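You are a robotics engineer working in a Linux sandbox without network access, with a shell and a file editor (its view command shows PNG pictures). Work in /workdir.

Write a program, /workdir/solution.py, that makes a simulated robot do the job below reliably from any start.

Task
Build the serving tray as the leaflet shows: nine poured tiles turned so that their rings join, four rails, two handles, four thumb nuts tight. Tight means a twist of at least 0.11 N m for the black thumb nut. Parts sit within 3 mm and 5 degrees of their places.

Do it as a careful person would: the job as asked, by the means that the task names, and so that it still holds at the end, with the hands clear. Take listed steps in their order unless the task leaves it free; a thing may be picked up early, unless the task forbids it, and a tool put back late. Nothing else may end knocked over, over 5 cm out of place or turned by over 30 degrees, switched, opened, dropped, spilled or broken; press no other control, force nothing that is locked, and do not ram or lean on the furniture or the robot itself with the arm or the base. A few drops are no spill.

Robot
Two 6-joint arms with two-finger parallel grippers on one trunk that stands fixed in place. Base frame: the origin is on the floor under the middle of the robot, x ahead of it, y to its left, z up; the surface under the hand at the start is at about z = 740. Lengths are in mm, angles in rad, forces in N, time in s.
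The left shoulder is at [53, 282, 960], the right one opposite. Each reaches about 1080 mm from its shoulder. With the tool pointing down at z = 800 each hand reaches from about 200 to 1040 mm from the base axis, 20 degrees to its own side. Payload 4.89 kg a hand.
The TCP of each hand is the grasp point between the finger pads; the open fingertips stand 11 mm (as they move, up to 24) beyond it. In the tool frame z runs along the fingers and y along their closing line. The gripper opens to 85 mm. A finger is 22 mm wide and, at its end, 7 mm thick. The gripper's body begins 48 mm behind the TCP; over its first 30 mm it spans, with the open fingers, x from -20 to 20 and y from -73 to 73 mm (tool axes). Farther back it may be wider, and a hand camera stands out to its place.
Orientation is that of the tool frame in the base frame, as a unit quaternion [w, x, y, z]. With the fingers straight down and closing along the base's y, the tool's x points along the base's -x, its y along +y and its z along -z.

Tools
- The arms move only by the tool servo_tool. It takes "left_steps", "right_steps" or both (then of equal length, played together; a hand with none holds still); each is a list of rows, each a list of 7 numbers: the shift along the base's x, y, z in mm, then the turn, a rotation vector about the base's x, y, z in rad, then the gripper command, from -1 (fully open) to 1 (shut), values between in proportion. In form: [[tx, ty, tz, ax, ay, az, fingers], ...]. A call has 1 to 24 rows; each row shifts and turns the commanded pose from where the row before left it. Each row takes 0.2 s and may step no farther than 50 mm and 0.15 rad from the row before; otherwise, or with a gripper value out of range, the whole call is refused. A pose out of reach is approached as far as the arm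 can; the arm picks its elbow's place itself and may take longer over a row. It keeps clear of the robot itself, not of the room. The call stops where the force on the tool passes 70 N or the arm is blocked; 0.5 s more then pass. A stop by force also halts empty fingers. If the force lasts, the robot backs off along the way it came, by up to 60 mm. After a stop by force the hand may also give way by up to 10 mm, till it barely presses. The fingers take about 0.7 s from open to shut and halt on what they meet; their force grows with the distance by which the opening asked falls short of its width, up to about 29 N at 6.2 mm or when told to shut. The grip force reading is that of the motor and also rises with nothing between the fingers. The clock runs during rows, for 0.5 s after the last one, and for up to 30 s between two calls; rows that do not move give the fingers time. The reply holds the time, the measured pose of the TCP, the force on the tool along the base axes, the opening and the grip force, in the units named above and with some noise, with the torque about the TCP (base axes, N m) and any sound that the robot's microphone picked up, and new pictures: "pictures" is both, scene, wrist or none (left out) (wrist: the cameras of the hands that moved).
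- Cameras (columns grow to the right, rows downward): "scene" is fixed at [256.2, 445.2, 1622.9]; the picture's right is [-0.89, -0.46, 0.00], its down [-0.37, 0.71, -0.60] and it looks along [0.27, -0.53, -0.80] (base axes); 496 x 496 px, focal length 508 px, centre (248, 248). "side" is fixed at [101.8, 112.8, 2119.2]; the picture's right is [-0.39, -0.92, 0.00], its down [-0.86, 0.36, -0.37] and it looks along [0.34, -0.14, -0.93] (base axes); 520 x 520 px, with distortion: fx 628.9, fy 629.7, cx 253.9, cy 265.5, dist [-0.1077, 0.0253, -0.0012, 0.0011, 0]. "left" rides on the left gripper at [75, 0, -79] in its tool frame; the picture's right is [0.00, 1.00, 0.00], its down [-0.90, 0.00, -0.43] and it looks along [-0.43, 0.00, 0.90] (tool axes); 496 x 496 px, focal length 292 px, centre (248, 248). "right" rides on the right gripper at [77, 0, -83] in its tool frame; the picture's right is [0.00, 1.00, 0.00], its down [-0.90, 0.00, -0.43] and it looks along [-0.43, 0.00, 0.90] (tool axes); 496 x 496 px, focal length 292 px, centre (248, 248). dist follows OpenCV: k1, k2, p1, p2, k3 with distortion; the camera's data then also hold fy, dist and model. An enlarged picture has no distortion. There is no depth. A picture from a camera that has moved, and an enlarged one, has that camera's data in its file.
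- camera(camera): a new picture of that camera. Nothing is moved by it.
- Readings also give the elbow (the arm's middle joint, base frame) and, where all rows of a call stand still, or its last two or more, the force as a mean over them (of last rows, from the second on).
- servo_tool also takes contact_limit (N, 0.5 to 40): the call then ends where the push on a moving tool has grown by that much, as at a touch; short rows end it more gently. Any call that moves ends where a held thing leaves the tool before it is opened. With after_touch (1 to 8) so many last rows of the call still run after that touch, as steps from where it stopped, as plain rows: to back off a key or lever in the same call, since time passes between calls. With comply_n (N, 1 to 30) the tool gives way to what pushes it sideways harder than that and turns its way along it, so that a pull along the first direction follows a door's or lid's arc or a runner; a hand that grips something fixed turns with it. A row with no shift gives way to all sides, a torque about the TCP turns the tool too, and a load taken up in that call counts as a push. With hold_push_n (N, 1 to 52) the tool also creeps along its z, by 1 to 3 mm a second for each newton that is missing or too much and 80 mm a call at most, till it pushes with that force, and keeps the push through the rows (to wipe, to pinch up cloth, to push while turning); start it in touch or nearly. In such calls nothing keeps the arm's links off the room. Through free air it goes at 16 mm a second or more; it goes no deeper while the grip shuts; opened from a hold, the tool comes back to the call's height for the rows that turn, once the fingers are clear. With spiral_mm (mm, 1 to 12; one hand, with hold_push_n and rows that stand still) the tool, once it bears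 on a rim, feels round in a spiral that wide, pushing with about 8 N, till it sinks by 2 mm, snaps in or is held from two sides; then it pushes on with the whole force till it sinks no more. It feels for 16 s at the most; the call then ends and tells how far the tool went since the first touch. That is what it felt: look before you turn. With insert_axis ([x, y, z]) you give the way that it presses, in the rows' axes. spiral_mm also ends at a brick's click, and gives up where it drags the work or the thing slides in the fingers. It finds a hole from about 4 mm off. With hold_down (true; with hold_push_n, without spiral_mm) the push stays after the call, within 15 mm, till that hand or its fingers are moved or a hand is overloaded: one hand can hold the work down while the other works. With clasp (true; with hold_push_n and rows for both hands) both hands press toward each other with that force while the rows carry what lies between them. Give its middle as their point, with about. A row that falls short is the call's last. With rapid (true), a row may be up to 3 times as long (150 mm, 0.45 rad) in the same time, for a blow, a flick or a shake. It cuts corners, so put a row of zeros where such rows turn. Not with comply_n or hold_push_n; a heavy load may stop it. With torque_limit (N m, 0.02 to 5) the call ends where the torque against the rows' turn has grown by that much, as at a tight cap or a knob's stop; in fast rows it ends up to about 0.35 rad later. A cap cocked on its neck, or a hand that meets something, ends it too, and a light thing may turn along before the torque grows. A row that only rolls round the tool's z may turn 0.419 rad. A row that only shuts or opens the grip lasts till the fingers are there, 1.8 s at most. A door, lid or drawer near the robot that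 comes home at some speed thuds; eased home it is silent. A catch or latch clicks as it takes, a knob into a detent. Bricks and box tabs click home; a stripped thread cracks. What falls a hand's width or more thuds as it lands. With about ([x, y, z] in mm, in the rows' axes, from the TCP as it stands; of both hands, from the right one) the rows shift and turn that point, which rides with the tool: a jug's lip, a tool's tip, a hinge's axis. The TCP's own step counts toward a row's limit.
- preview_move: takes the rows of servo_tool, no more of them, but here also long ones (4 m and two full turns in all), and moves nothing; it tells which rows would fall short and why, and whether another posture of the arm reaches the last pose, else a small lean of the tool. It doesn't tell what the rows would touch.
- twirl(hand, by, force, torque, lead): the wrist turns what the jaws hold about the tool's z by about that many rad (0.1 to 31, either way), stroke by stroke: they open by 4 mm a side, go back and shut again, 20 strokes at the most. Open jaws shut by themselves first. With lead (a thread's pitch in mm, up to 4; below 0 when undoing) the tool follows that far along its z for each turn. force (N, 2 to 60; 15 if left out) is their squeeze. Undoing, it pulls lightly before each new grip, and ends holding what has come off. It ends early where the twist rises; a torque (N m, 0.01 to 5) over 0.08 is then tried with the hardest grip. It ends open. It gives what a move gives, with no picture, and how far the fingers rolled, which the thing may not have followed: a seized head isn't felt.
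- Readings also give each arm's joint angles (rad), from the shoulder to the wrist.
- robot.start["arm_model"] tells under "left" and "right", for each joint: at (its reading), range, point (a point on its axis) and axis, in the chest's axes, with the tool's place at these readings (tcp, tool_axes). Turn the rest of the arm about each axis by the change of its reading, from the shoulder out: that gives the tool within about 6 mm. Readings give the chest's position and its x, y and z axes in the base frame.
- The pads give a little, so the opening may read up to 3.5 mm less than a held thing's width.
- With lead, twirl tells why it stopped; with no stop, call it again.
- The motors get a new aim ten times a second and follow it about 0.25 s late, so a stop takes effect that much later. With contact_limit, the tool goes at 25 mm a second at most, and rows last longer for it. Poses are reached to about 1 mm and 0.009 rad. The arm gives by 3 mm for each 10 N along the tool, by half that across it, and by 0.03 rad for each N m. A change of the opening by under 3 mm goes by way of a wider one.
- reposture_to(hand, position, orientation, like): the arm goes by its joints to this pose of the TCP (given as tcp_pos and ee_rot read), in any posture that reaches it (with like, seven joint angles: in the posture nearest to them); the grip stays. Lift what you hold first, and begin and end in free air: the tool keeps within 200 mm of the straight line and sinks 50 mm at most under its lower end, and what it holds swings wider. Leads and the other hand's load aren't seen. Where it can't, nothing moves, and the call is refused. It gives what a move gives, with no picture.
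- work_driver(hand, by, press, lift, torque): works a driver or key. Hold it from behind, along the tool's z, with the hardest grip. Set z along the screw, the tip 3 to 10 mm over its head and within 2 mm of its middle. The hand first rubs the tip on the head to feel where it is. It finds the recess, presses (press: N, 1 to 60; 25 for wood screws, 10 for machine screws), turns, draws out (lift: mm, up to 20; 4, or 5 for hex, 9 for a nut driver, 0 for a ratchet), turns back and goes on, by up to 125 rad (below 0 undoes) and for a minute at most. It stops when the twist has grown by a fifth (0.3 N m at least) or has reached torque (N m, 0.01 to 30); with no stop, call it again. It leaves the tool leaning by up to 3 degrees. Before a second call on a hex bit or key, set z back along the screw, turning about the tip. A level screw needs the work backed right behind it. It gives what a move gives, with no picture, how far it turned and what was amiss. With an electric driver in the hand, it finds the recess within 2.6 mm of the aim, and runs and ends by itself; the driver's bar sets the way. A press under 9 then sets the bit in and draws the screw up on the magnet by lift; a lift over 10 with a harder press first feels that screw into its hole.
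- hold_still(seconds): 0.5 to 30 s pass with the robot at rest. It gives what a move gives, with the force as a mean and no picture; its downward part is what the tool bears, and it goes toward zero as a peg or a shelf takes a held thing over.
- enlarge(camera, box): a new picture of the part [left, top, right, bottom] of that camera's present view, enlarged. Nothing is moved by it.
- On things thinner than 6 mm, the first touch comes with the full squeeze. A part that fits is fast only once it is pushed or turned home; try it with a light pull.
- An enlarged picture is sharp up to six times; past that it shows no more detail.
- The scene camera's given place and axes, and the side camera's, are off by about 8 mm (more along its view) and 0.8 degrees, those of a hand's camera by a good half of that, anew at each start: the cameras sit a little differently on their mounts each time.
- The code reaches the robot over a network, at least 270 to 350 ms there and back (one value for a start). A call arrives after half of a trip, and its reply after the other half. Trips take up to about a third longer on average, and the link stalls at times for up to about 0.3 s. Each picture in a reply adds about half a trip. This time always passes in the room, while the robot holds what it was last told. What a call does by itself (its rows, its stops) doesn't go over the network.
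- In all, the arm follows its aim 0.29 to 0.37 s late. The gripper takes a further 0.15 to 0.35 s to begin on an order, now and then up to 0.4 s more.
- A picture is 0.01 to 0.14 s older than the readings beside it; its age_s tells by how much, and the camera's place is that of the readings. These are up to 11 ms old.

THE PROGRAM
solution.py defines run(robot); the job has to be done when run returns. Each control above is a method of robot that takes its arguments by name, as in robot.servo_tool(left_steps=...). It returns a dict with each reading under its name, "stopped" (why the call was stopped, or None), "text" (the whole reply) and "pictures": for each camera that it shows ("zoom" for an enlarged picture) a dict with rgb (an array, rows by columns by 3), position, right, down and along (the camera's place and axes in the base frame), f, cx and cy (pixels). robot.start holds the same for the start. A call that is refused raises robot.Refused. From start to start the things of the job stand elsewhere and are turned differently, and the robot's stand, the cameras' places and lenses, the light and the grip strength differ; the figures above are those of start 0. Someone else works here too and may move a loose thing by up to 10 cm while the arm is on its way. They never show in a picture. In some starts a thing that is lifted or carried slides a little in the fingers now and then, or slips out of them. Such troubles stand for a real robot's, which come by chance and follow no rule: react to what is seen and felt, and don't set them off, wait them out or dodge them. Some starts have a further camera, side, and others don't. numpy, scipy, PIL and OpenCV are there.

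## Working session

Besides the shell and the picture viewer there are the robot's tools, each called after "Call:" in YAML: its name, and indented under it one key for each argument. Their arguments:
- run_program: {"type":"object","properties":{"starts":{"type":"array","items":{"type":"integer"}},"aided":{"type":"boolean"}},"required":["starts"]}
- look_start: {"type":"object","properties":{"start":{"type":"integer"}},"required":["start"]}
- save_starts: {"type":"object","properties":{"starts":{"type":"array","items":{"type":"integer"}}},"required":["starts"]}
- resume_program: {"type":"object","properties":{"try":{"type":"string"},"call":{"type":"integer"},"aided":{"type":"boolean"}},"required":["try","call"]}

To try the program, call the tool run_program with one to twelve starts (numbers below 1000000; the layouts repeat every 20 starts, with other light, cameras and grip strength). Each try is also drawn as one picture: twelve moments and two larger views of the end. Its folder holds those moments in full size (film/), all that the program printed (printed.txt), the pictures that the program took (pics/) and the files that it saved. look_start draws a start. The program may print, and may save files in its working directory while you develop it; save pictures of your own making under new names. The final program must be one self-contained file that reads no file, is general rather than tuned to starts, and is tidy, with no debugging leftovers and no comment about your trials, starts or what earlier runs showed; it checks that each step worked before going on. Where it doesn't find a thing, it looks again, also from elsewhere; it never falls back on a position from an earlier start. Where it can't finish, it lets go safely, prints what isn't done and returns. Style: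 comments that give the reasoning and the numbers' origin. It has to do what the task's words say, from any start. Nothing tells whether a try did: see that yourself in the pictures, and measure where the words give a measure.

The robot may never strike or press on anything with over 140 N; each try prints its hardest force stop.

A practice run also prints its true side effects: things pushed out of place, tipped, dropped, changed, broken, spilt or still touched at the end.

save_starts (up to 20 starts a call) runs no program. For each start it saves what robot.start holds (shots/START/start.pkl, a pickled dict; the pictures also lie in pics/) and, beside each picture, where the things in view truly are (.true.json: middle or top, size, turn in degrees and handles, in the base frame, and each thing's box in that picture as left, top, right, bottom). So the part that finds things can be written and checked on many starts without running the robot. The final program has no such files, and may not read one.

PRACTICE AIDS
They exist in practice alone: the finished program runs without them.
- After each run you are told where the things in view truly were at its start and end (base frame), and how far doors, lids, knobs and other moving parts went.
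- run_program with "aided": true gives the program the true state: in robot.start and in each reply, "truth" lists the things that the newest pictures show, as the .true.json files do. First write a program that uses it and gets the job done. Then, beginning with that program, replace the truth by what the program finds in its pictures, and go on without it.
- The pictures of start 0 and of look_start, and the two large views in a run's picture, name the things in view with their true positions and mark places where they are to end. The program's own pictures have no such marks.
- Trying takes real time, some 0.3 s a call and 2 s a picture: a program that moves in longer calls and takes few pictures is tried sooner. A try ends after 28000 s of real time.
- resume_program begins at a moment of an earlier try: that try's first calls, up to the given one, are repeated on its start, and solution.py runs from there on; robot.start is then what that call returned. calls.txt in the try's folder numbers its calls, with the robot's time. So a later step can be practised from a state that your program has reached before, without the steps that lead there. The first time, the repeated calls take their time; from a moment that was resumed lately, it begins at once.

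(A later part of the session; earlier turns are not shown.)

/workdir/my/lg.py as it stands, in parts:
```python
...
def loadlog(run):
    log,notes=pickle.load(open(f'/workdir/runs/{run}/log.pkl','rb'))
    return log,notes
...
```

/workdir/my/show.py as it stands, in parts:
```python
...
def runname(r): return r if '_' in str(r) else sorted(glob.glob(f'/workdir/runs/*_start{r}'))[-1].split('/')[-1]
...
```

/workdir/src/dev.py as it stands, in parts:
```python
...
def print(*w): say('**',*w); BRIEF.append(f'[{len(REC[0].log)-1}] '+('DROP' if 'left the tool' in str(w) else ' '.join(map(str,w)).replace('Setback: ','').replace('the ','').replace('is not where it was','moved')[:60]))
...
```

```bash
cd /workdir && awk '/^\[4[0-4][0-9] /' runs/020_start32/dev.txt | cut -c1-180; tail -70 runs/020_start32/dev.txt | grep -E "PICK|rim pick|Setback|examined|misfit|line_up|slip_on" | cut -c1-150 | head -30; awk '/^\[8[5-8][0-9] /' runs/020_start29/dev.txt | cut -c1-220; awk '/^\[4[3-6][0-9] /' runs/020_start31/dev.txt | cut -c1-220
```

```text
[400 983s]     picked w 20.0 [ 0.55  0.   37.68]
[402 988s] INJECT drop upper rail f 0.4 roll 0.5 bottom 61
[405 995s] ** Setback: injected.
[405 995s]   RECOVER
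[406 998s]     move free_hand free off [ 0.1 -0.  -0.1] F [ 0.1  -0.22  0.07] M [ 0.02 -0.03  0.02] w 0.0
[409 1004s]     climb look_at_base base [0. 0. 0.] [0. 0. 0.] 0.88
[409 1004s]     rim look_at_base tray [0. 0. 0.] [-0.   0.  -0.1] g0.99 
[409 1004s]   SEARCH
[411 1008s]     shares suspects lower rail [0.99 0.01 0.08]
[411 1008s]   EXAMINE
[417 1022s]     body lower rail [631.  300.7 740. ] roll 1 pitch -1 [[0.97, 0.03, 0.0], [0.98, 0.02, 0.11], [0.99, 0.01, 0.09]]
[417 1022s]     rim examine lower rail [-0.3  0.1  0.1] [-1.8 -0.2 -0. ] g0.97 like 0.90
[417 1022s]     rim examine lower rail [-0.3  0.2  0.1] [-0.9 -0.2 -0. ] g0.97 like 0.89
[417 1022s]     rim examine upper rail [-1.4 -0.4  0.2] [-3.4 -0.4 -0.1] g0.68 like 0.84
[417 1022s]     rim examine upper rail [-1.5 -0.2  0.2] [-2.4 -0.2 -0.1] g0.68 like 0.84
[417 1022s]   examined True lower rail [630.7 300.7 739.8] tilt 0 roll 0 on table True
[419 1032s]     rim look_at_studs stud [-0.2 -0.  -0. ] [-0.  0. -0.] g0.75 
[421 1036s]     rim look_at_studs stud [0. 0. 0.] [-0. -0. -0.] g0.67 
[421 1036s] PICK upper rail left [647. 376. 740.] yaw 0 tilt 0 tips 13.5 open 32 room 10.8
[423 1042s]     rim pick lower rail [-0.9  0.2  0. ] [ 0. -0. -0.] g0.82 like 0.81
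[423 1042s]     rim pick lower rail [0.3 0.1 0. ] [0. 0. 0.] g0.69 like 0.80
[423 1042s]     rim pick lower rail [4.6 0.2 0. ] [0. 0. 0.] g0.81 like 0.78
[423 1042s]     rim pick upper rail [-0.1  0.2 -0. ] [0. 0. 0.] g0.99 like 0.74
[423 1042s]     rim pick upper rail [1.1 0.2 0. ] [ 0. -0.  0.] g0.76 like 0.80
[423 1042s]     rim pick upper rail [-1.6  0.2 -0. ] [-0. -0.  0.] g0.81 like 0.51
[425 1048s]     move close_on free off [ 0.6  0.1 -0.1] F [ 0.16 -0.05 -0.14] M [ 0.02 -0.01 -0.02] w 31.8
[426 1050s]     picked w 20.0 [ 0.63  0.   37.68]
[426 1050s]   line_up [ 0. 91.  0.] yaw -3 h 24.5
[428 1054s]     rim check_hold upper rail [ 0.2 -0.3 -0. ] [0. 0. 0.] g0.97 
[428 1054s]     rim check_hold upper rail [ 0.1 -0.3 -0.3] [0.  0.2 0. ] g0.98 
[429 1057s]     settled 0.41 calls 0
[430 1059s]     move slip_on free off [ 0.1 -0.  -0.2] F [ 0.21 -0.2  -0.51] M [ 0.06  0.03 -0.02] w 20.0
[431 1061s]     move slip_on STOP ow 7 (left hand): the force on the tool changed by as much as w off [ 0.2 -0.3 10.1] F [-0.8 -0.3 -0.7] M [ 0.01 -0.01 -0.01] w 20.0
[432 1067s]     move work_down free off [ 0.1 -0.4 -4.1] F [-2.04  0.07  4.44] M [ 0.02 -0.03  0.02] w 20.0
[433 1072s]     move work_down free off [ 0.3 -0.3 -0.1] F [-2.07 -2.25  4.63] M [ 0.02 -0.06  0.03] w 20.0
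[434 1078s]     move work_down free off [ 0.3 -0.2  0. ] F [ 0.36 -3.14  3.78] M [-0.07  0.02  0.03] w 20.0
[434 1078s]     down False 4.4 calls 3
[439 1086s]     climb look_at_base base [0. 0. 0.] [0. 0. 0.] 0.88
[439 1086s]     rim look_at_base tray [-0.1  0.2  0. ] [0. 0. 0.] g0.99 
[439 1086s]     rim sits upper rail [0.7 0.3 1.7] [-0.6 -0.4 -0. ] g0.65 like 0.40
[439 1086s]     misfit [0.8 2.4]
[439 1086s]   EXAMINE
[445 1099s]     body upper rail [650.9 182.5 773.7] roll -177 pitch 3 [[0.09, 0.03, 0.03], [0.22, 0.03, 0.02], [0.05, 0.02, 0.03]]
[445 1099s]     rim examine lower rail [-0.6 -0.7  2.4] [-2.1  0.5 -0. ] g0.69 like 0.43
[445 1099s]     rim examine lower rail [-0.7 -0.5  2.4] [ 0.2  0.4 -0. ] g0.69 like 0.43
[445 1099s]     rim examine upper rail [-2.1 -1.1  2.3] [-3.5  0.4 -0. ] g0.74 like 0.44
[445 1099s]     rim examine upper rail [-1.8 -0.9  2.2] [-1.2  0.4  0. ] g0.74 like 0.44
[445 1099s]   examined True lower rail [651.7 183.3 755.7] tilt 4 roll 3 on table False
[445 1099s]     misfit [16.6  8.9]
[445 1099s] ** Setback: the upper rail does not sit in its place.
[445 1099s]   RECOVER
[448 1111s]     climb look_at_base base [0. 0. 0.] [0. 0. 0.] 0.87
[448 1111s]     rim look_at_base tray [-0.  -0.1  0. ] [ 0.  0. -0.] g0.99 
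[448 1111s]   SET_RIGHT
[773 2039s] ** Setback: the upper rail had to be dragged clear.
[784 2066s]   examined True upper rail [635.8 182.1 753.1] tilt 2 roll 2 on table False
[805 2135s] PICK upper rail left [456. 182. 740.] yaw 87 tilt 0 tips 11 open 26 room 48.7
[807 2141s]     rim pick lower rail [ 0.5 -0.2  0. ] [0.  0.  0.2] g0.80 like 0.52
[807 2141s]     rim pick lower rail [ 1.1 -0.3  0. ] [ 0.  -0.   0.2] g0.73 like 0.49
[807 2141s]     rim pick lower rail [-1.8 -0.2 -0. ] [0.  0.  0.2] g0.69 like 0.53
[807 2141s]     rim pick upper rail [-0.5 -0.2 -0. ] [-0.  -0.   0.3] g0.99 like 0.57
[807 2141s]     rim pick upper rail [ 1.  -0.3  0. ] [-0.  -0.   0.2] g0.77 like 0.50
[807 2141s]     rim pick upper rail [-2.  -0.2  0. ] [0.  0.  0.3] g0.79 like 0.54
[810 2150s]   line_up [  0. -91.   0.] yaw -3 h 24.5
[816 2163s]     move slip_on free off [0.  0.3 0.3] F [-0.08 -0.02 -0.16] M [-0.02  0.01  0.01] w 20.0
[817 2165s]     move slip_on STOP ow 3 (left hand): the force on the tool changed by as much as w off [ 0.3  0.1 19.6] F [0.8 0.2 0.4] M [ 0.    0.02 
[831 2200s]   examined True upper rail [649.  -13.7 742.5] tilt 13 roll 10 on table False
[831 2200s]     misfit [30.2 24.2]
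[831 2200s] ** Setback: the upper rail does not sit in its place.
[850 2106s]     rim check_hold thumb nut [ 0.4  0.1 -0.1] [-0. -0. -0.] g1.00 
[850 2106s]     rim check_hold thumb nut [ 0.8  0.  -0.6] [-0.   0.2 -0. ] g1.00 
[854 2113s]     settled 0.25 calls 3
[855 2115s]     move screw_on STOP ow 8 (right hand): the force on the tool changed by as much as  off [ 0.8 -1.2  0.5] F [-0.2  0.1  0.1] M [ 0.03 -0.04 -0.01] w 24.1
[855 2115s]     down True 6.0 calls 0
[856 2117s]   TIGHTEN
[857 2119s]     move tighten free off [-0.5 -1.1  0.2] F [-0.18 -0.29 -0.01] M [ 0.01  0.   -0.02] w 32.1
[858 2162s]     twirl 12.566370614359172 -> [706.5, 121.5, 804.7] 37.0 [0.0, 0.02, -0.03] fingers rolled: 12.566; strokes: 5
[859 2164s]     move tighten free off [ 0.2  0.2 -0.1] F [-0.17  0.12  0.07] M [0.01 0.   0.01] w 37.0
[860 2213s]     twirl 12.566370614359172 -> [705.9, 121.6, 802.3] 36.0 [-0.01, 0.03, -0.01] fingers rolled: 12.566; strokes: 5
[861 2215s]     move tighten free off [ 0.3 -0.4 -0.8] F [-0.03  0.33 -0.02] M [ 0.01  0.01 -0.02] w 36.0
[862 2264s]     twirl 12.566370614359172 -> [705.6, 122.0, 800.2] 36.0 [-0.01, 0.01, -0.03] fingers rolled: 12.566; strokes: 5
[863 2266s]     move tighten free off [-0.6 -0.9 -0.1] F [-0.24  0.02  0.36] M [ 0.04 -0.04  0.01] w 36.0
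[864 2287s]     twirl 12.566370614359172 -> [705.5, 121.1, 800.2] 36.3 [0.0, -0.02, 0.06] fingers rolled: 0.297; strokes: 2; stopped: the twist at the wrist rose to the torque asked for
[868 2293s]     climb look_at_base base [-1. -1. -0.] [-0.  0. -0.] 0.83
[868 2293s]     rim look_at_base tray [ 0.1 -0.2  0. ] [ 0.   0.  -0.1] g0.84 
[868 2293s]     rim sits thumb nut [ 0.1 -2.8  0.5] [ 2.3 -0.8  0.1] g0.77 like 0.26
[868 2293s]     misfit [2.8 0.5]
[868 2293s]   EXAMINE
[874 2305s]     body thumb nut [708.8 123.4 774.8] roll 12 pitch 28 [[0.85, 0.15, 0.02], [0.93, 0.07, 0.22], [0.91, 0.09, 0.2]]
[874 2305s]     rim examine thumb nut [-0.7 -0.3 -0.8] [ 0.7 -0.4 -0.4] g0.76 like 0.65
[874 2305s]   examined False thumb nut [705.6 121.9 773.3] tilt 1 roll 1 on table False
[874 2305s] ** Setback: the thumb nut is not in its place.
[874 2305s]   RECOVER
[877 2320s]     climb look_at_base base [0. 0. 0.] [-0.   0.   1.1] 0.79
[877 2320s]     rim look_at_base tray [-0.1 -0.5  0. ] [ 0.   0.  -0.6] g0.73 
[877 2320s]   SEARCH
[879 2325s]     shares suspects thumb nut [0.   0.25 0.  ]
[879 2325s]     shares suspects thumb nut [0.83 0.17 0.09]
[879 2325s]   EXAMINE
[885 2338s]     body thumb nut [729.7 147.2 749.9] roll 177 pitch -6 [[0.96, 0.04, 0.01], [0.98, 0.02, 0.08], [0.97, 0.03, 0.07]]
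[885 2338s]     rim examine thumb nut [-0.2 -1.1  1.4] [-6.8  0.8 -0.2] g0.84 like 0.92
[885 2338s]     rim examine thumb nut [-0.4  0.5  1.3] [ 0.6 -0.5  0.3] g0.84 like 0.91
[885 2338s]   examined True thumb nut [729.9 147.3 740.2] tilt 0 roll 0 on table True
[887 2348s]     rim look_at_studs stud [-0.1  0.9 -0. ] [-0. -0. -0.] g0.34 
[887 2348s] ** Setback: a stud does not show where it should.
[887 2348s]   RECOVER
[430 971s]     rim look_at_studs stud [ 0.1 -0.1  0. ] [0. 0. 0.] g0.66 
[430 971s] PICK upper rail left [609. 177. 741.] yaw -7 tilt 0 tips 13.5 open 32 room 47.1
[432 976s]     rim pick lower rail [-2.1 -0.3  0. ] [0.  0.  0.3] g0.75 like 0.79
[432 976s]     rim pick lower rail [-0.8 -0.4  0. ] [ 0.  -0.   0.2] g0.69 like 0.78
[432 976s]     rim pick lower rail [ 4.  -0.3  0. ] [ 0.  -0.   0.2] g0.77 like 0.85
[432 976s]     rim pick upper rail [-0.3 -0.3  0. ] [ 0.  -0.   0.2] g0.99 like 0.85
[432 976s]     rim pick upper rail [ 1.3 -0.4  0. ] [0.  0.  0.2] g0.78 like 0.79
[432 976s]     rim pick upper rail [-1.7 -0.3  0. ] [0.  0.  0.2] g0.77 like 0.82
[434 981s]     move close_on free off [-0.3 -1.9  0.3] F [ 0.16 -0.14  0.17] M [-0.01  0.    0.  ] w 31.9
[435 983s]     picked w 20.0 [-0.11  0.   38.06]
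[436 987s] INJECT drop upper rail f 0.99 roll 0.0 bottom 48
[439 993s] ** Setback: injected.
[439 993s]   RECOVER
[440 996s]     move free_hand free off [-1.2 -1.4 -0.1] F [-0.14  0.28  0.06] M [0.01 0.01 0.  ] w 0.0
[443 1001s]     climb look_at_base base [0. 0. 0.] [ 0.  -0.   0.6] 0.86
[443 1001s]     rim look_at_base tray [0. 0. 0.] [ 0.   0.  -0.5] g0.97 
[443 1001s]   SEARCH
[445 1005s]     patches []
[445 1005s]   EXAMINE
[451 1018s]     body upper rail [ 659.6 -175.4  751.2] roll -105 pitch 2 [[0.0, 0.0, 0.0], [0.02, 0.04, 0.09], [0.02, 0.03, 0.04]]
[451 1018s]   examined False lower rail [ 658.9 -158.   746.7] tilt 75 roll 75 on table False
[451 1018s]   EXAMINE
[457 1034s]     body upper rail [652.6   7.  763.3] roll -94 pitch 0 [[0.08, 0.02, 0.02], [0.16, 0.04, 0.01], [0.01, 0.02, 0.03]]
[457 1034s]   examined False lower rail [652.   25.  761.9] tilt 86 roll 86 on table False
[459 1042s]     patches []
[461 1049s]     patches []
[463 1055s]     patches [([367.0, 299.0], 1.0), ([415.0, 288.0], 0.23), ([365.0, 288.0], 0.23)]
[463 1055s]   EXAMINE
[467 1065s]     body upper rail [324.9 359.6 836.1] roll -32 pitch 8 [[0.95, 0.05, 0.73], [0.92, 0.08, 0.81]]
[467 1065s]   examined False upper rail [324.9 359.6 836.1] tilt 33 roll -32 on table False
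[467 1065s]   EXAMINE
```

```bash
cd /workdir && python3 my/show.py 4 400 29:866,868,870,874 31:444,447,449,451 32:413,415,417,423
```

```text
(no output)
```

View /workdir/my/o.png

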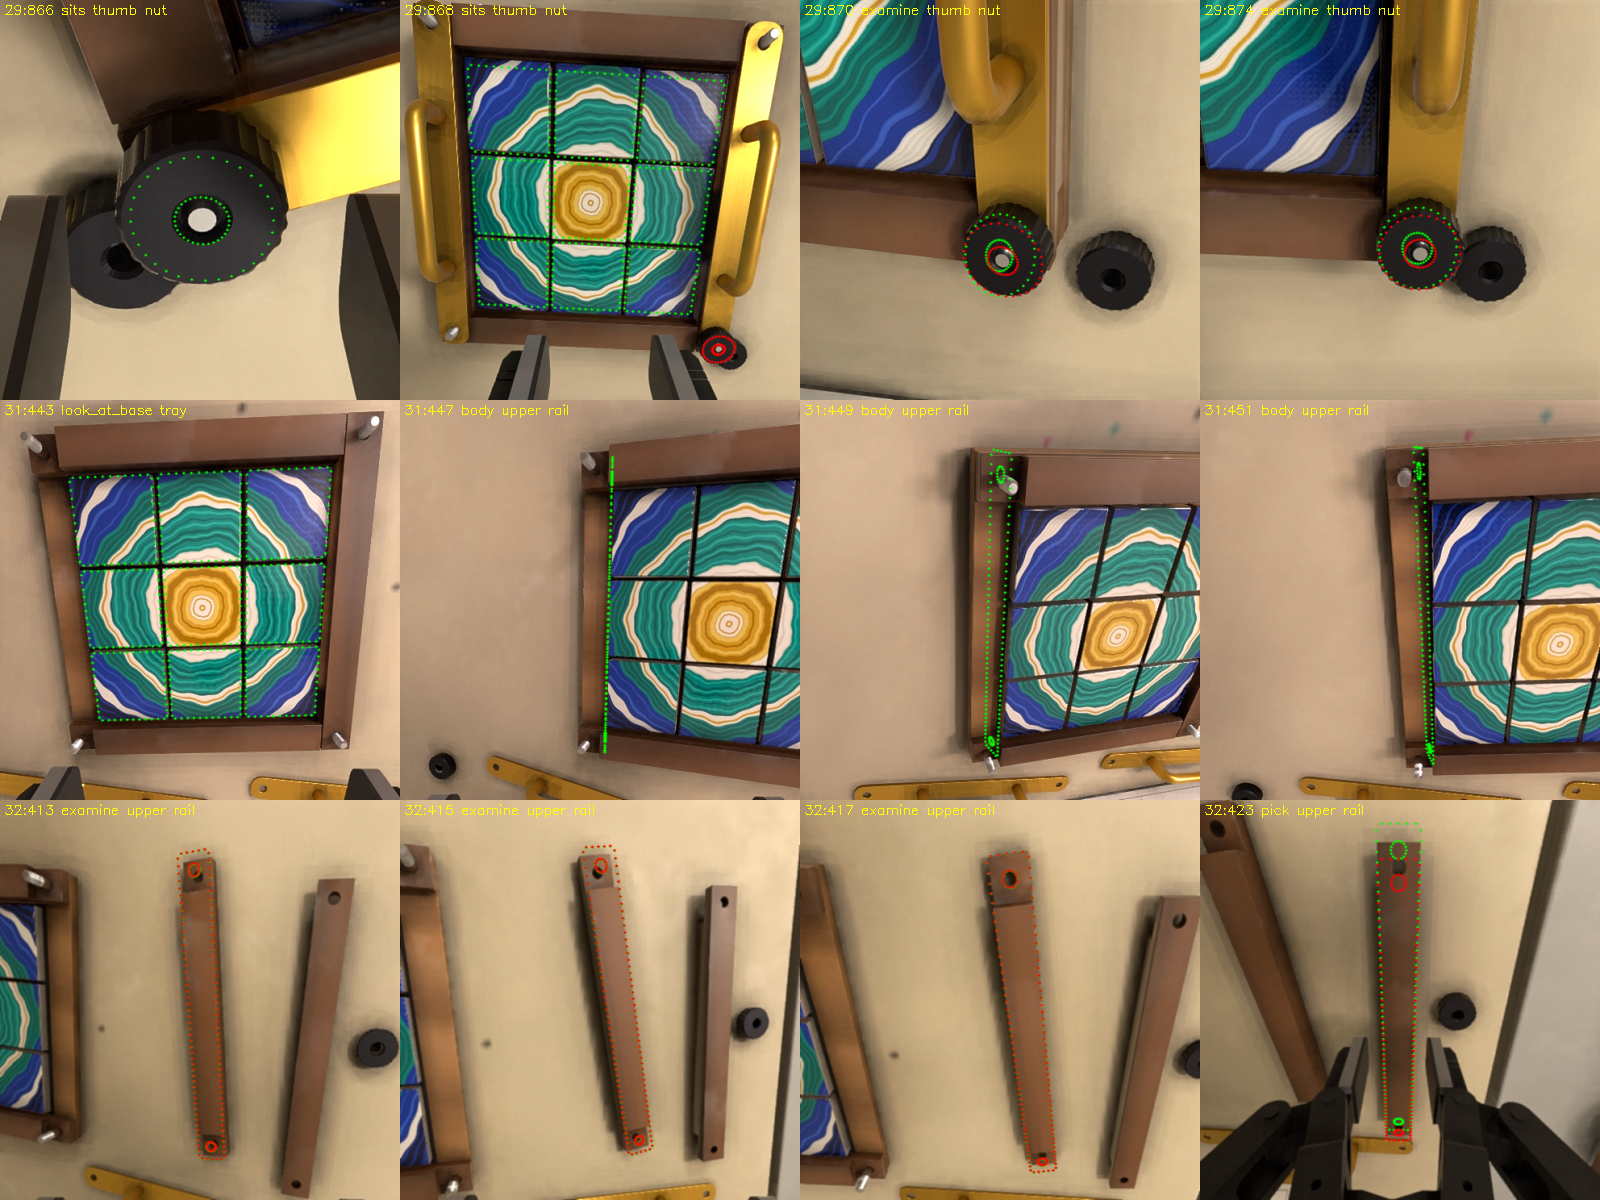

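```bash
cd /workdir && awk '/^\[(6[4-9][0-9]|7[0-9][0-9]|80[0-5]) /' runs/020_start32/dev.txt | grep -vE "look_at_base|look_at_studs|rim pick|check_hold|settled|RECOVER|free_hand" | sed -E 's/ [0-9]+s\]/]/; s/  +/ /g; s/\(left hand\): the force on the tool changed by as much as w?//' | cut -c1-150
```

```text
[641] body lower rail [552.5 340.3 750.9] roll 93 pitch 1 [[0.9, 0.1, 0.0], [0.97, 0.03, 0.01], [0.98, 0.02, 0.0]]
[641] rim examine lower rail [ 0.4 -3.2 -1.7] [-13.1 0.2 -0.1] g0.72 like 0.76
[641] rim examine upper rail [ 0.2 1.1 -2.8] [4. 0.9 0.1] g0.73 like 0.78
[641] examined True upper rail [541.2 326.3 749.8] tilt 90 roll -90 on table True
[641] SET_RIGHT
[643] move close_on free off [-0. 0.2 -0. ] F [-0.17 -0.01 -0.21] M [ 0. -0.03 0. ] w 36.4
[645] move set_right free off [-0.8 -0.2 0.3] F [ 0.03 0.08 -0.49] M [ 0.06 -0.03 -0.03] w 17.8
[645] PUT_DOWN
[648] move put_down STOP ow 15 off [-0. 0.3 3.3] F [ 1.25 -0.28 2.81] M [0.05 0.03 0.01] w 17.8
[651] ** Setback: the upper rail has been laid down anew.
[654] SEARCH
[656] shares suspects lower rail [0.83 0.17 0.02]
[656] EXAMINE
[662] body lower rail [555.1 343.1 750.5] roll 93 pitch 0 [[0.91, 0.09, 0.0], [0.96, 0.04, 0.01], [0.99, 0.01, 0.01]]
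[662] rim examine lower rail [ 0.6 -3.2 -1.4] [-12.8 -0.4 -0.5] g0.70 like 0.77
[662] rim examine upper rail [-0.2 -3.2 -1.1] [-12.9 -0.4 -0.4] g0.72 like 0.77
[662] examined True upper rail [543.9 329. 749.8] tilt 90 roll -90 on table True
[662] SET_RIGHT
[665] move close_on free off [-0.3 -0. -0.2] F [-0.05 -0.06 0.2 ] M [-0.03 -0.02 -0.01] w 36.6
[667] move set_right free off [-0.3 0.1 0.6] F [-0.03 -0.09 -0.28] M [0.01 0.01 0.04] w 17.9
[667] PUT_DOWN
[670] move put_down STOP ow 15 off [-0.2 0.5 3.2] F [ 0.32 -0.98 2.93] M [ 0.01 -0.03 0. ] w 17.9
[673] ** Setback: the upper rail has been laid down anew.
[676] SEARCH
[678] shares suspects upper rail [0.98 0.02 0.07]
[678] EXAMINE
[684] body upper rail [570. 324.2 741. ] roll 13 pitch 0 [[0.85, 0.15, 0.0], [0.83, 0.17, 0.01], [0.97, 0.03, 0.03]]
[684] rim examine lower rail [-0.4 1.4 0.7] [ 3.3 0.7 -0.1] g0.66 like 0.69
[684] rim examine lower rail [-0.7 -1.5 -0.4] [-1.9 0.4 0. ] g0.69 like 0.79
[684] rim examine upper rail [-0.4 -3.6 -0.1] [-14.9 0.4 -0. ] g0.97 like 0.83
[684] rim examine upper rail [-0.5 -1.8 -0.7] [-2.8 0.4 0. ] g0.97 like 0.83
[684] examined True upper rail [567.4 321.8 739.8] tilt 0 roll 0 on table True
[688] PICK upper rail left [567. 322. 740.] yaw -39 tilt 0 tips 13.5 open 32 room 78.4
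[692] move close_on free off [ 0. -0.2 0.1] F [-0.05 0.12 -0.2 ] M [0.03 0.04 0.03] w 31.5
[693] picked w 20.0 [ 0.23 0. 37.78]
[694] INJECT drop upper rail f 0.96 roll 0.0 bottom 49
[697] ** Setback: injected.
[701] SEARCH
[703] patches [([603.0, 20.0], 0.26)]
[703] EXAMINE
[709] body upper rail [624.9 7.1 774.4] roll -22 pitch 2 [[0.18, 0.02, 0.07], [0.43, 0.03, 0.01], [0.21, 0.02, 0.1]]
[709] rim examine lower rail [-2. 5.3 0.1] [18. 1.2 0.2] g0.73 like 0.49
[709] rim examine lower rail [-0.3 2.1 -1.3] [-2.5 0.8 -0. ] g0.75 like 0.49
[709] rim examine upper rail [-0.2 5.1 -0.1] [17.2 0.9 0.2] g0.95 like 0.52
[709] rim examine upper rail [-0.2 2. -1.3] [-2.8 0.9 -0. ] g0.96 like 0.52
[709] examined True upper rail [625.1 12.5 772.4] tilt 3 roll -3 on table False
[709] SET_RIGHT
[712] move close_on free off [0.1 0.3 0.7] F [ 0.07 -0.04 -0.04] M [-0.01 -0.01 0. ] w 36.6
[714] move set_right free off [ 0. -0.1 0.7] F [ 0.11 -0.14 0.03] M [0.01 0.04 0. ] w 20.3
[714] PUT_DOWN
[717] move put_down STOP ow 7 (right hand): the force on the tool changed by as much as off [-0.6 0.4 3.3] F [-0.3 0. -0.2] M [ 0.03 -0.03 0.02] w 20.
[722] PICK upper rail right [625. -48. 740.] yaw -3 tilt 0 tips 11 open 32 room 11.6
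[726] move close_on free off [ 0.3 -0.2 0.7] F [ 0.31 0.06 -0.02] M [ 0.01 -0.02 -0.03] w 32.1
[727] picked w 20.1 [ 0.36 0. 35.78]
[727] line_up [ 0. -91. 0.] yaw -3 h 24.5
[739] move slip_on free off [-0.2 0. -0.1] F [-0.02 0.06 -0.59] M [-0.02 -0.04 -0.02] w 20.1
[740] move slip_on free off [0.1 0. 1.7] F [-0.15 -0.38 2.33] M [ 0. -0.02 0. ] w 20.1
[740] down True 0.2 calls 0
[745] rim sits upper rail [ 0.4 -0.8 -0.2] [ 5. -0.1 -0.5] g0.45 like 0.31
[745] EXAMINE
[751] body upper rail [639.3 1.2 751.2] roll 123 pitch 5 [[0.38, 0.01, 0.02], [0.39, 0.11, 0.06], [0.49, 0.05, 0.11]]
[751] rim examine lower rail [ 0.3 1.1 -0.4] [-6.7 1. -0.8] g0.29 like 0.25
[751] rim examine upper rail [-0.1 1.9 -0. ] [-3.9 -0.4 -0.2] g0.32 like 0.22
[751] examined False lower rail [640. -13.1 741.6] tilt 58 roll -57 on table False
[751] ** Setback: the upper rail is not in its place.
[754] SEARCH
[756] patches [([631.0, -7.0], 0.86), ([649.0, 191.0], 0.63), ([727.0, 85.0], 0.42), ([535.0, 89.0], 0.3), ([587.0, -32.0], 0.22)]
[756] EXAMINE
[762] body lower rail [627.8 0.4 759.4] roll 149 pitch 2 [[0.78, 0.04, 0.11], [0.61, 0.1, 0.13], [0.77, 0.06, 0.22]]
[762] rim examine lower rail [ 0.5 -0.6 -1.6] [-7.7 0.3 -0.5] g0.42 like 0.37
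[762] rim examine upper rail [-0.5 2.4 5.2] [-4.1 -1.2 -0.2] g0.61 like 0.41
[762] examined False upper rail [628.2 -8.9 744. ] tilt 31 roll -31 on table False
[762] EXAMINE
[768] body lower rail [635.8 184.3 748.6] roll -2 pitch -1 [[0.55, 0.03, 0.08], [0.65, 0.03, 0.13], [0.76, 0.05, 0.05]]
[768] rim examine lower rail [-0.6 1.6 3. ] [ 3.7 -1.1 -0. ] g0.74 like 0.47
[768] rim examine lower rail [-0.6 1.4 3. ] [ 2.2 -1.1 0. ] g0.74 like 0.47
[768] rim examine upper rail [-0.5 1.6 3.2] [ 3.9 -1. -0. ] g0.90 like 0.47
[768] rim examine upper rail [-0.5 1.5 3.1] [ 2.4 -1. 0. ] g0.90 like 0.47
[768] examined True upper rail [636.1 182.5 751.7] tilt 2 roll 2 on table False
[768] SET_RIGHT
[768] DRAG
[768] SLIDE
[771] move slide STOP ow 9  off [-0. 0.4 5.2] F [-0.3 0. 0.9] M [-0.02 0.04 0. ] w 0.0
[772] move slide free off [ -4.5 -7.8 -27.9] F [-0.03 -0.1 0.11] M [-0.03 -0.02 0. ] w 0.0
[773] ** Setback: the upper rail had to be dragged clear.
[776] SEARCH
[778] patches [([639.0, 183.0], 0.96), ([629.0, 0.0], 0.92), ([540.0, 100.0], 0.91), ([726.0, 91.0], 0.89), ([714.0, 136.0], 0.39)]
[778] EXAMINE
[784] body upper rail [635.4 187.4 754. ] roll -28 pitch 0 [[0.93, 0.07, 0.2], [0.94, 0.06, 0.21], [0.9, 0.1, 0.16]]
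[784] rim examine lower rail [1.3 2.6 1.3] [22.7 -0.5 -0.4] g0.65 like 0.47
[784] rim examine lower rail [-1.3 0.7 0.3] [ 1.1 -0.8 -0.3] g0.70 like 0.44
[784] rim examine upper rail [-0.7 3.7 0.7] [25. -0.9 -0.6] g0.89 like 0.48
[784] rim examine upper rail [-0.6 1. 0.2] [ 2. -1.1 -0.3] g0.91 like 0.45
[784] examined True upper rail [635.8 182.1 753.1] tilt 2 roll 2 on table False
[784] SET_RIGHT
[788] move close_on free off [0.1 0.2 0.4] F [-0.08 -0.19 0.01] M [ 0.01 -0.01 0.01] w 35.8
[790] move set_right free off [ 0. -0.8 0.4] F [-0.21 0.15 -0.1 ] M [ 0.02 -0.02 -0.01] w 20.0
[790] PUT_DOWN
[793] move put_down STOP ow 7 (right hand): the force on the tool changed by as much as off [ 0.8 -0.1 5.4] F [0.2 0.9 0.3] M [-0.01 0. -0.04] w 20.0
[797] FIND_BASE
[805] PICK upper rail left [456. 182. 740.] yaw 87 tilt 0 tips 11 open 26 room 48.7
```

```bash
cd /workdir && awk '/^\[(69[0-9]|7[0-9][0-9]|80[0-5]) /' runs/020_start32/dev.txt | grep -E "look_at_base|look_at_studs|FIND" | cut -c1-150;  python3 my/show.py 4 400 32:700,719,721,743,745,753,775,796
```

```text
[701 1838s]     climb look_at_base base [0. 0. 0.] [ 0. -0. -0.] 0.87
[701 1838s]     rim look_at_base tray [-0.2  0.5 -0. ] [-0. -0. -0.] g0.95 
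[720 1898s]     rim look_at_studs stud [-0.3 -1.3  0. ] [0. 0. 0.] g0.69 
[722 1902s]     rim look_at_studs stud [ 1.2 -1.2  0. ] [0. 0. 0.] g0.73 
[745 1947s]     climb look_at_base base [-0.  1. -0.] [0.  0.  0.6] 0.84
[745 1947s]     rim look_at_base tray [-0.  -0.7  0. ] [0.  0.  0.3] g0.76 
[754 1973s]     climb look_at_base base [0. 0. 0.] [ 0.  0. -0.] 0.76
[754 1973s]     rim look_at_base tray [-1.1  0.3  0. ] [ 0.   0.  -0.4] g0.68 
[776 2046s]     climb look_at_base base [ 1.8 -6.4  0. ] [ 0.  -0.   3.4] 0.54
[776 2046s]     rim look_at_base tray [ 0.6 -0.2 -0. ] [-0.  -0.  -0.1] g0.52 
[797 2117s]     climb look_at_base base [ 2.7  3.7 -0. ] [-0.   0.  -2.3] 0.18
[797 2117s]   FIND_BASE
[801 2126s]     climb look_at_base base [0. 0. 0.] [0. 0. 0.] 0.87
[801 2126s]     rim look_at_base tray [-0.3  0.4  0. ] [-0.  -0.  -0.2] g0.98 
[803 2131s]     rim look_at_studs stud [ 0.2 -0.1  0. ] [ 0. -0.  0.] g0.69 
[805 2135s]     rim look_at_studs stud [ 0.1 -0.3 -0. ] [ 0.  0. -0.] g0.66 
```

View /workdir/my/o.png

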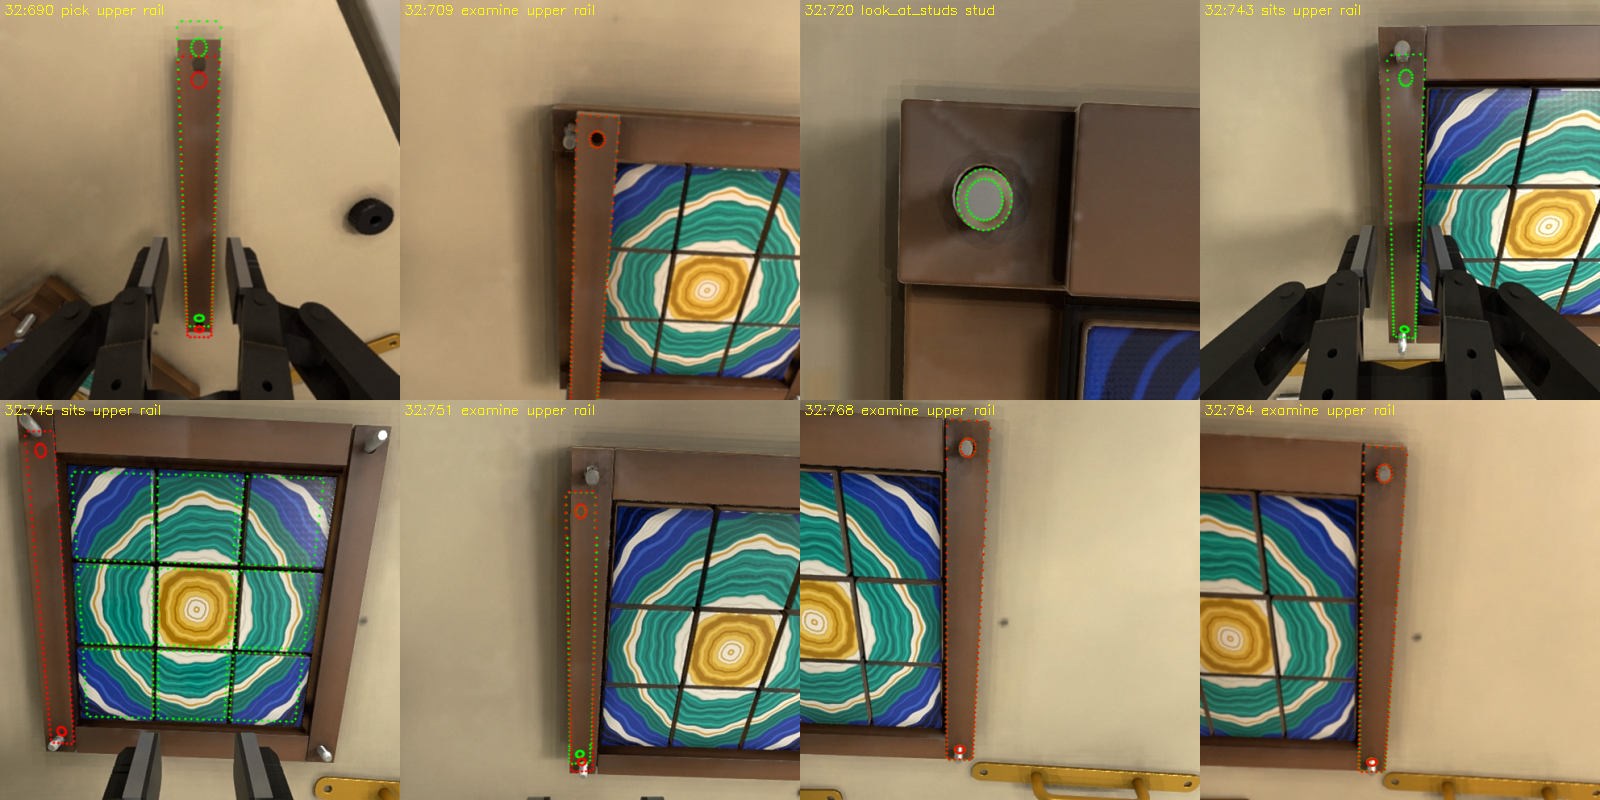

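```bash
cd /workdir && python3 - <<'E'
import sys; sys.path.insert(0,'my')
from show import *
log,notes=loadlog(runname('32'))
print([(n['views'][0][0],float('%.1e'%(np.linalg.det(n['T'][:3,:3])-1))) for n in notes if n.get('tag')=='look_at_base'][::2])
E
grep -h -B3 "down \(True\|False\)" runs/01[6-9]_*/dev.txt runs/020_*/dev.txt | grep "down " | grep -v work_down | awk '{print $4, $NF}' | sort | uniq -c; grep -B5 "down False" runs/01[6-9]_*/dev.txt runs/020_*/dev.txt | grep -v start29 | cut -c1-200 | head -30
```

```text
[(248, -2.2e-16), (277, -4.1e-15), (305, -3.6e-14), (323, -3.2e-13), (357, -2.9e-12), (388, -2.6e-11), (409, -2.4e-10), (448, -2.1e-09), (490, -1.9e-08), (512, -1.7e-07), (542, -1.5e-06), (572, -1.4e-05), (602, -0.00013), (633, -0.0011), (676, -0.01), (745, -0.087), (776, -0.56), (825, -4.7e-15)]
     15 False 3
    137 True 0
     23 True 1
      2 True 2
      2 True 3
--
--
--
--
--
--
--
--
--
--
--
--
--
runs/020_start32/dev.txt-[430 1059s]     move slip_on free off [ 0.1 -0.  -0.2] F [ 0.21 -0.2  -0.51] M [ 0.06  0.03 -0.02] w 20.0
runs/020_start32/dev.txt-[431 1061s]     move slip_on STOP ow 7 (left hand): the force on the tool changed by as much as w off [ 0.2 -0.3 10.1] F [-0.8 -0.3 -0.7] M [ 0.01 -0.01 -0.01] w 20.0
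runs/020_start32/dev.txt-[432 1067s]     move work_down free off [ 0.1 -0.4 -4.1] F [-2.04  0.07  4.44] M [ 0.02 -0.03  0.02] w 20.0
runs/020_start32/dev.txt-[433 1072s]     move work_down free off [ 0.3 -0.3 -0.1] F [-2.07 -2.25  4.63] M [ 0.02 -0.06  0.03] w 20.0
runs/020_start32/dev.txt-[434 1078s]     move work_down free off [ 0.3 -0.2  0. ] F [ 0.36 -3.14  3.78] M [-0.07  0.02  0.03] w 20.0
runs/020_start32/dev.txt:[434 1078s]     down False 4.4 calls 3
--
runs/020_start32/dev.txt-[816 2163s]     move slip_on free off [0.  0.3 0.3] F [-0.08 -0.02 -0.16] M [-0.02  0.01  0.01] w 20.0
runs/020_start32/dev.txt-[817 2165s]     move slip_on STOP ow 3 (left hand): the force on the tool changed by as much as w off [ 0.3  0.1 19.6] F [0.8 0.2 0.4] M [ 0.    0.02 -0.01] w 20.0
runs/020_start32/dev.txt-[818 2170s]     move work_down free off [ 0.8 -0.1 -0.2] F [-0.65  0.64  4.71] M [ 0.   -0.14  0.01] w 20.0
runs/020_start32/dev.txt-[819 2175s]     move work_down free off [-0.5  0.2 -0.1] F [-0.59  1.06  5.04] M [-0.03  0.04 -0.01] w 20.0
runs/020_start32/dev.txt-[820 2180s]     move work_down free off [-0.5  0.2  0. ] F [-0.26  1.76  4.39] M [ 0.05  0.03 -0.04] w 20.0
runs/020_start32/dev.txt:[820 2180s]     down False 17.8 calls 3
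```

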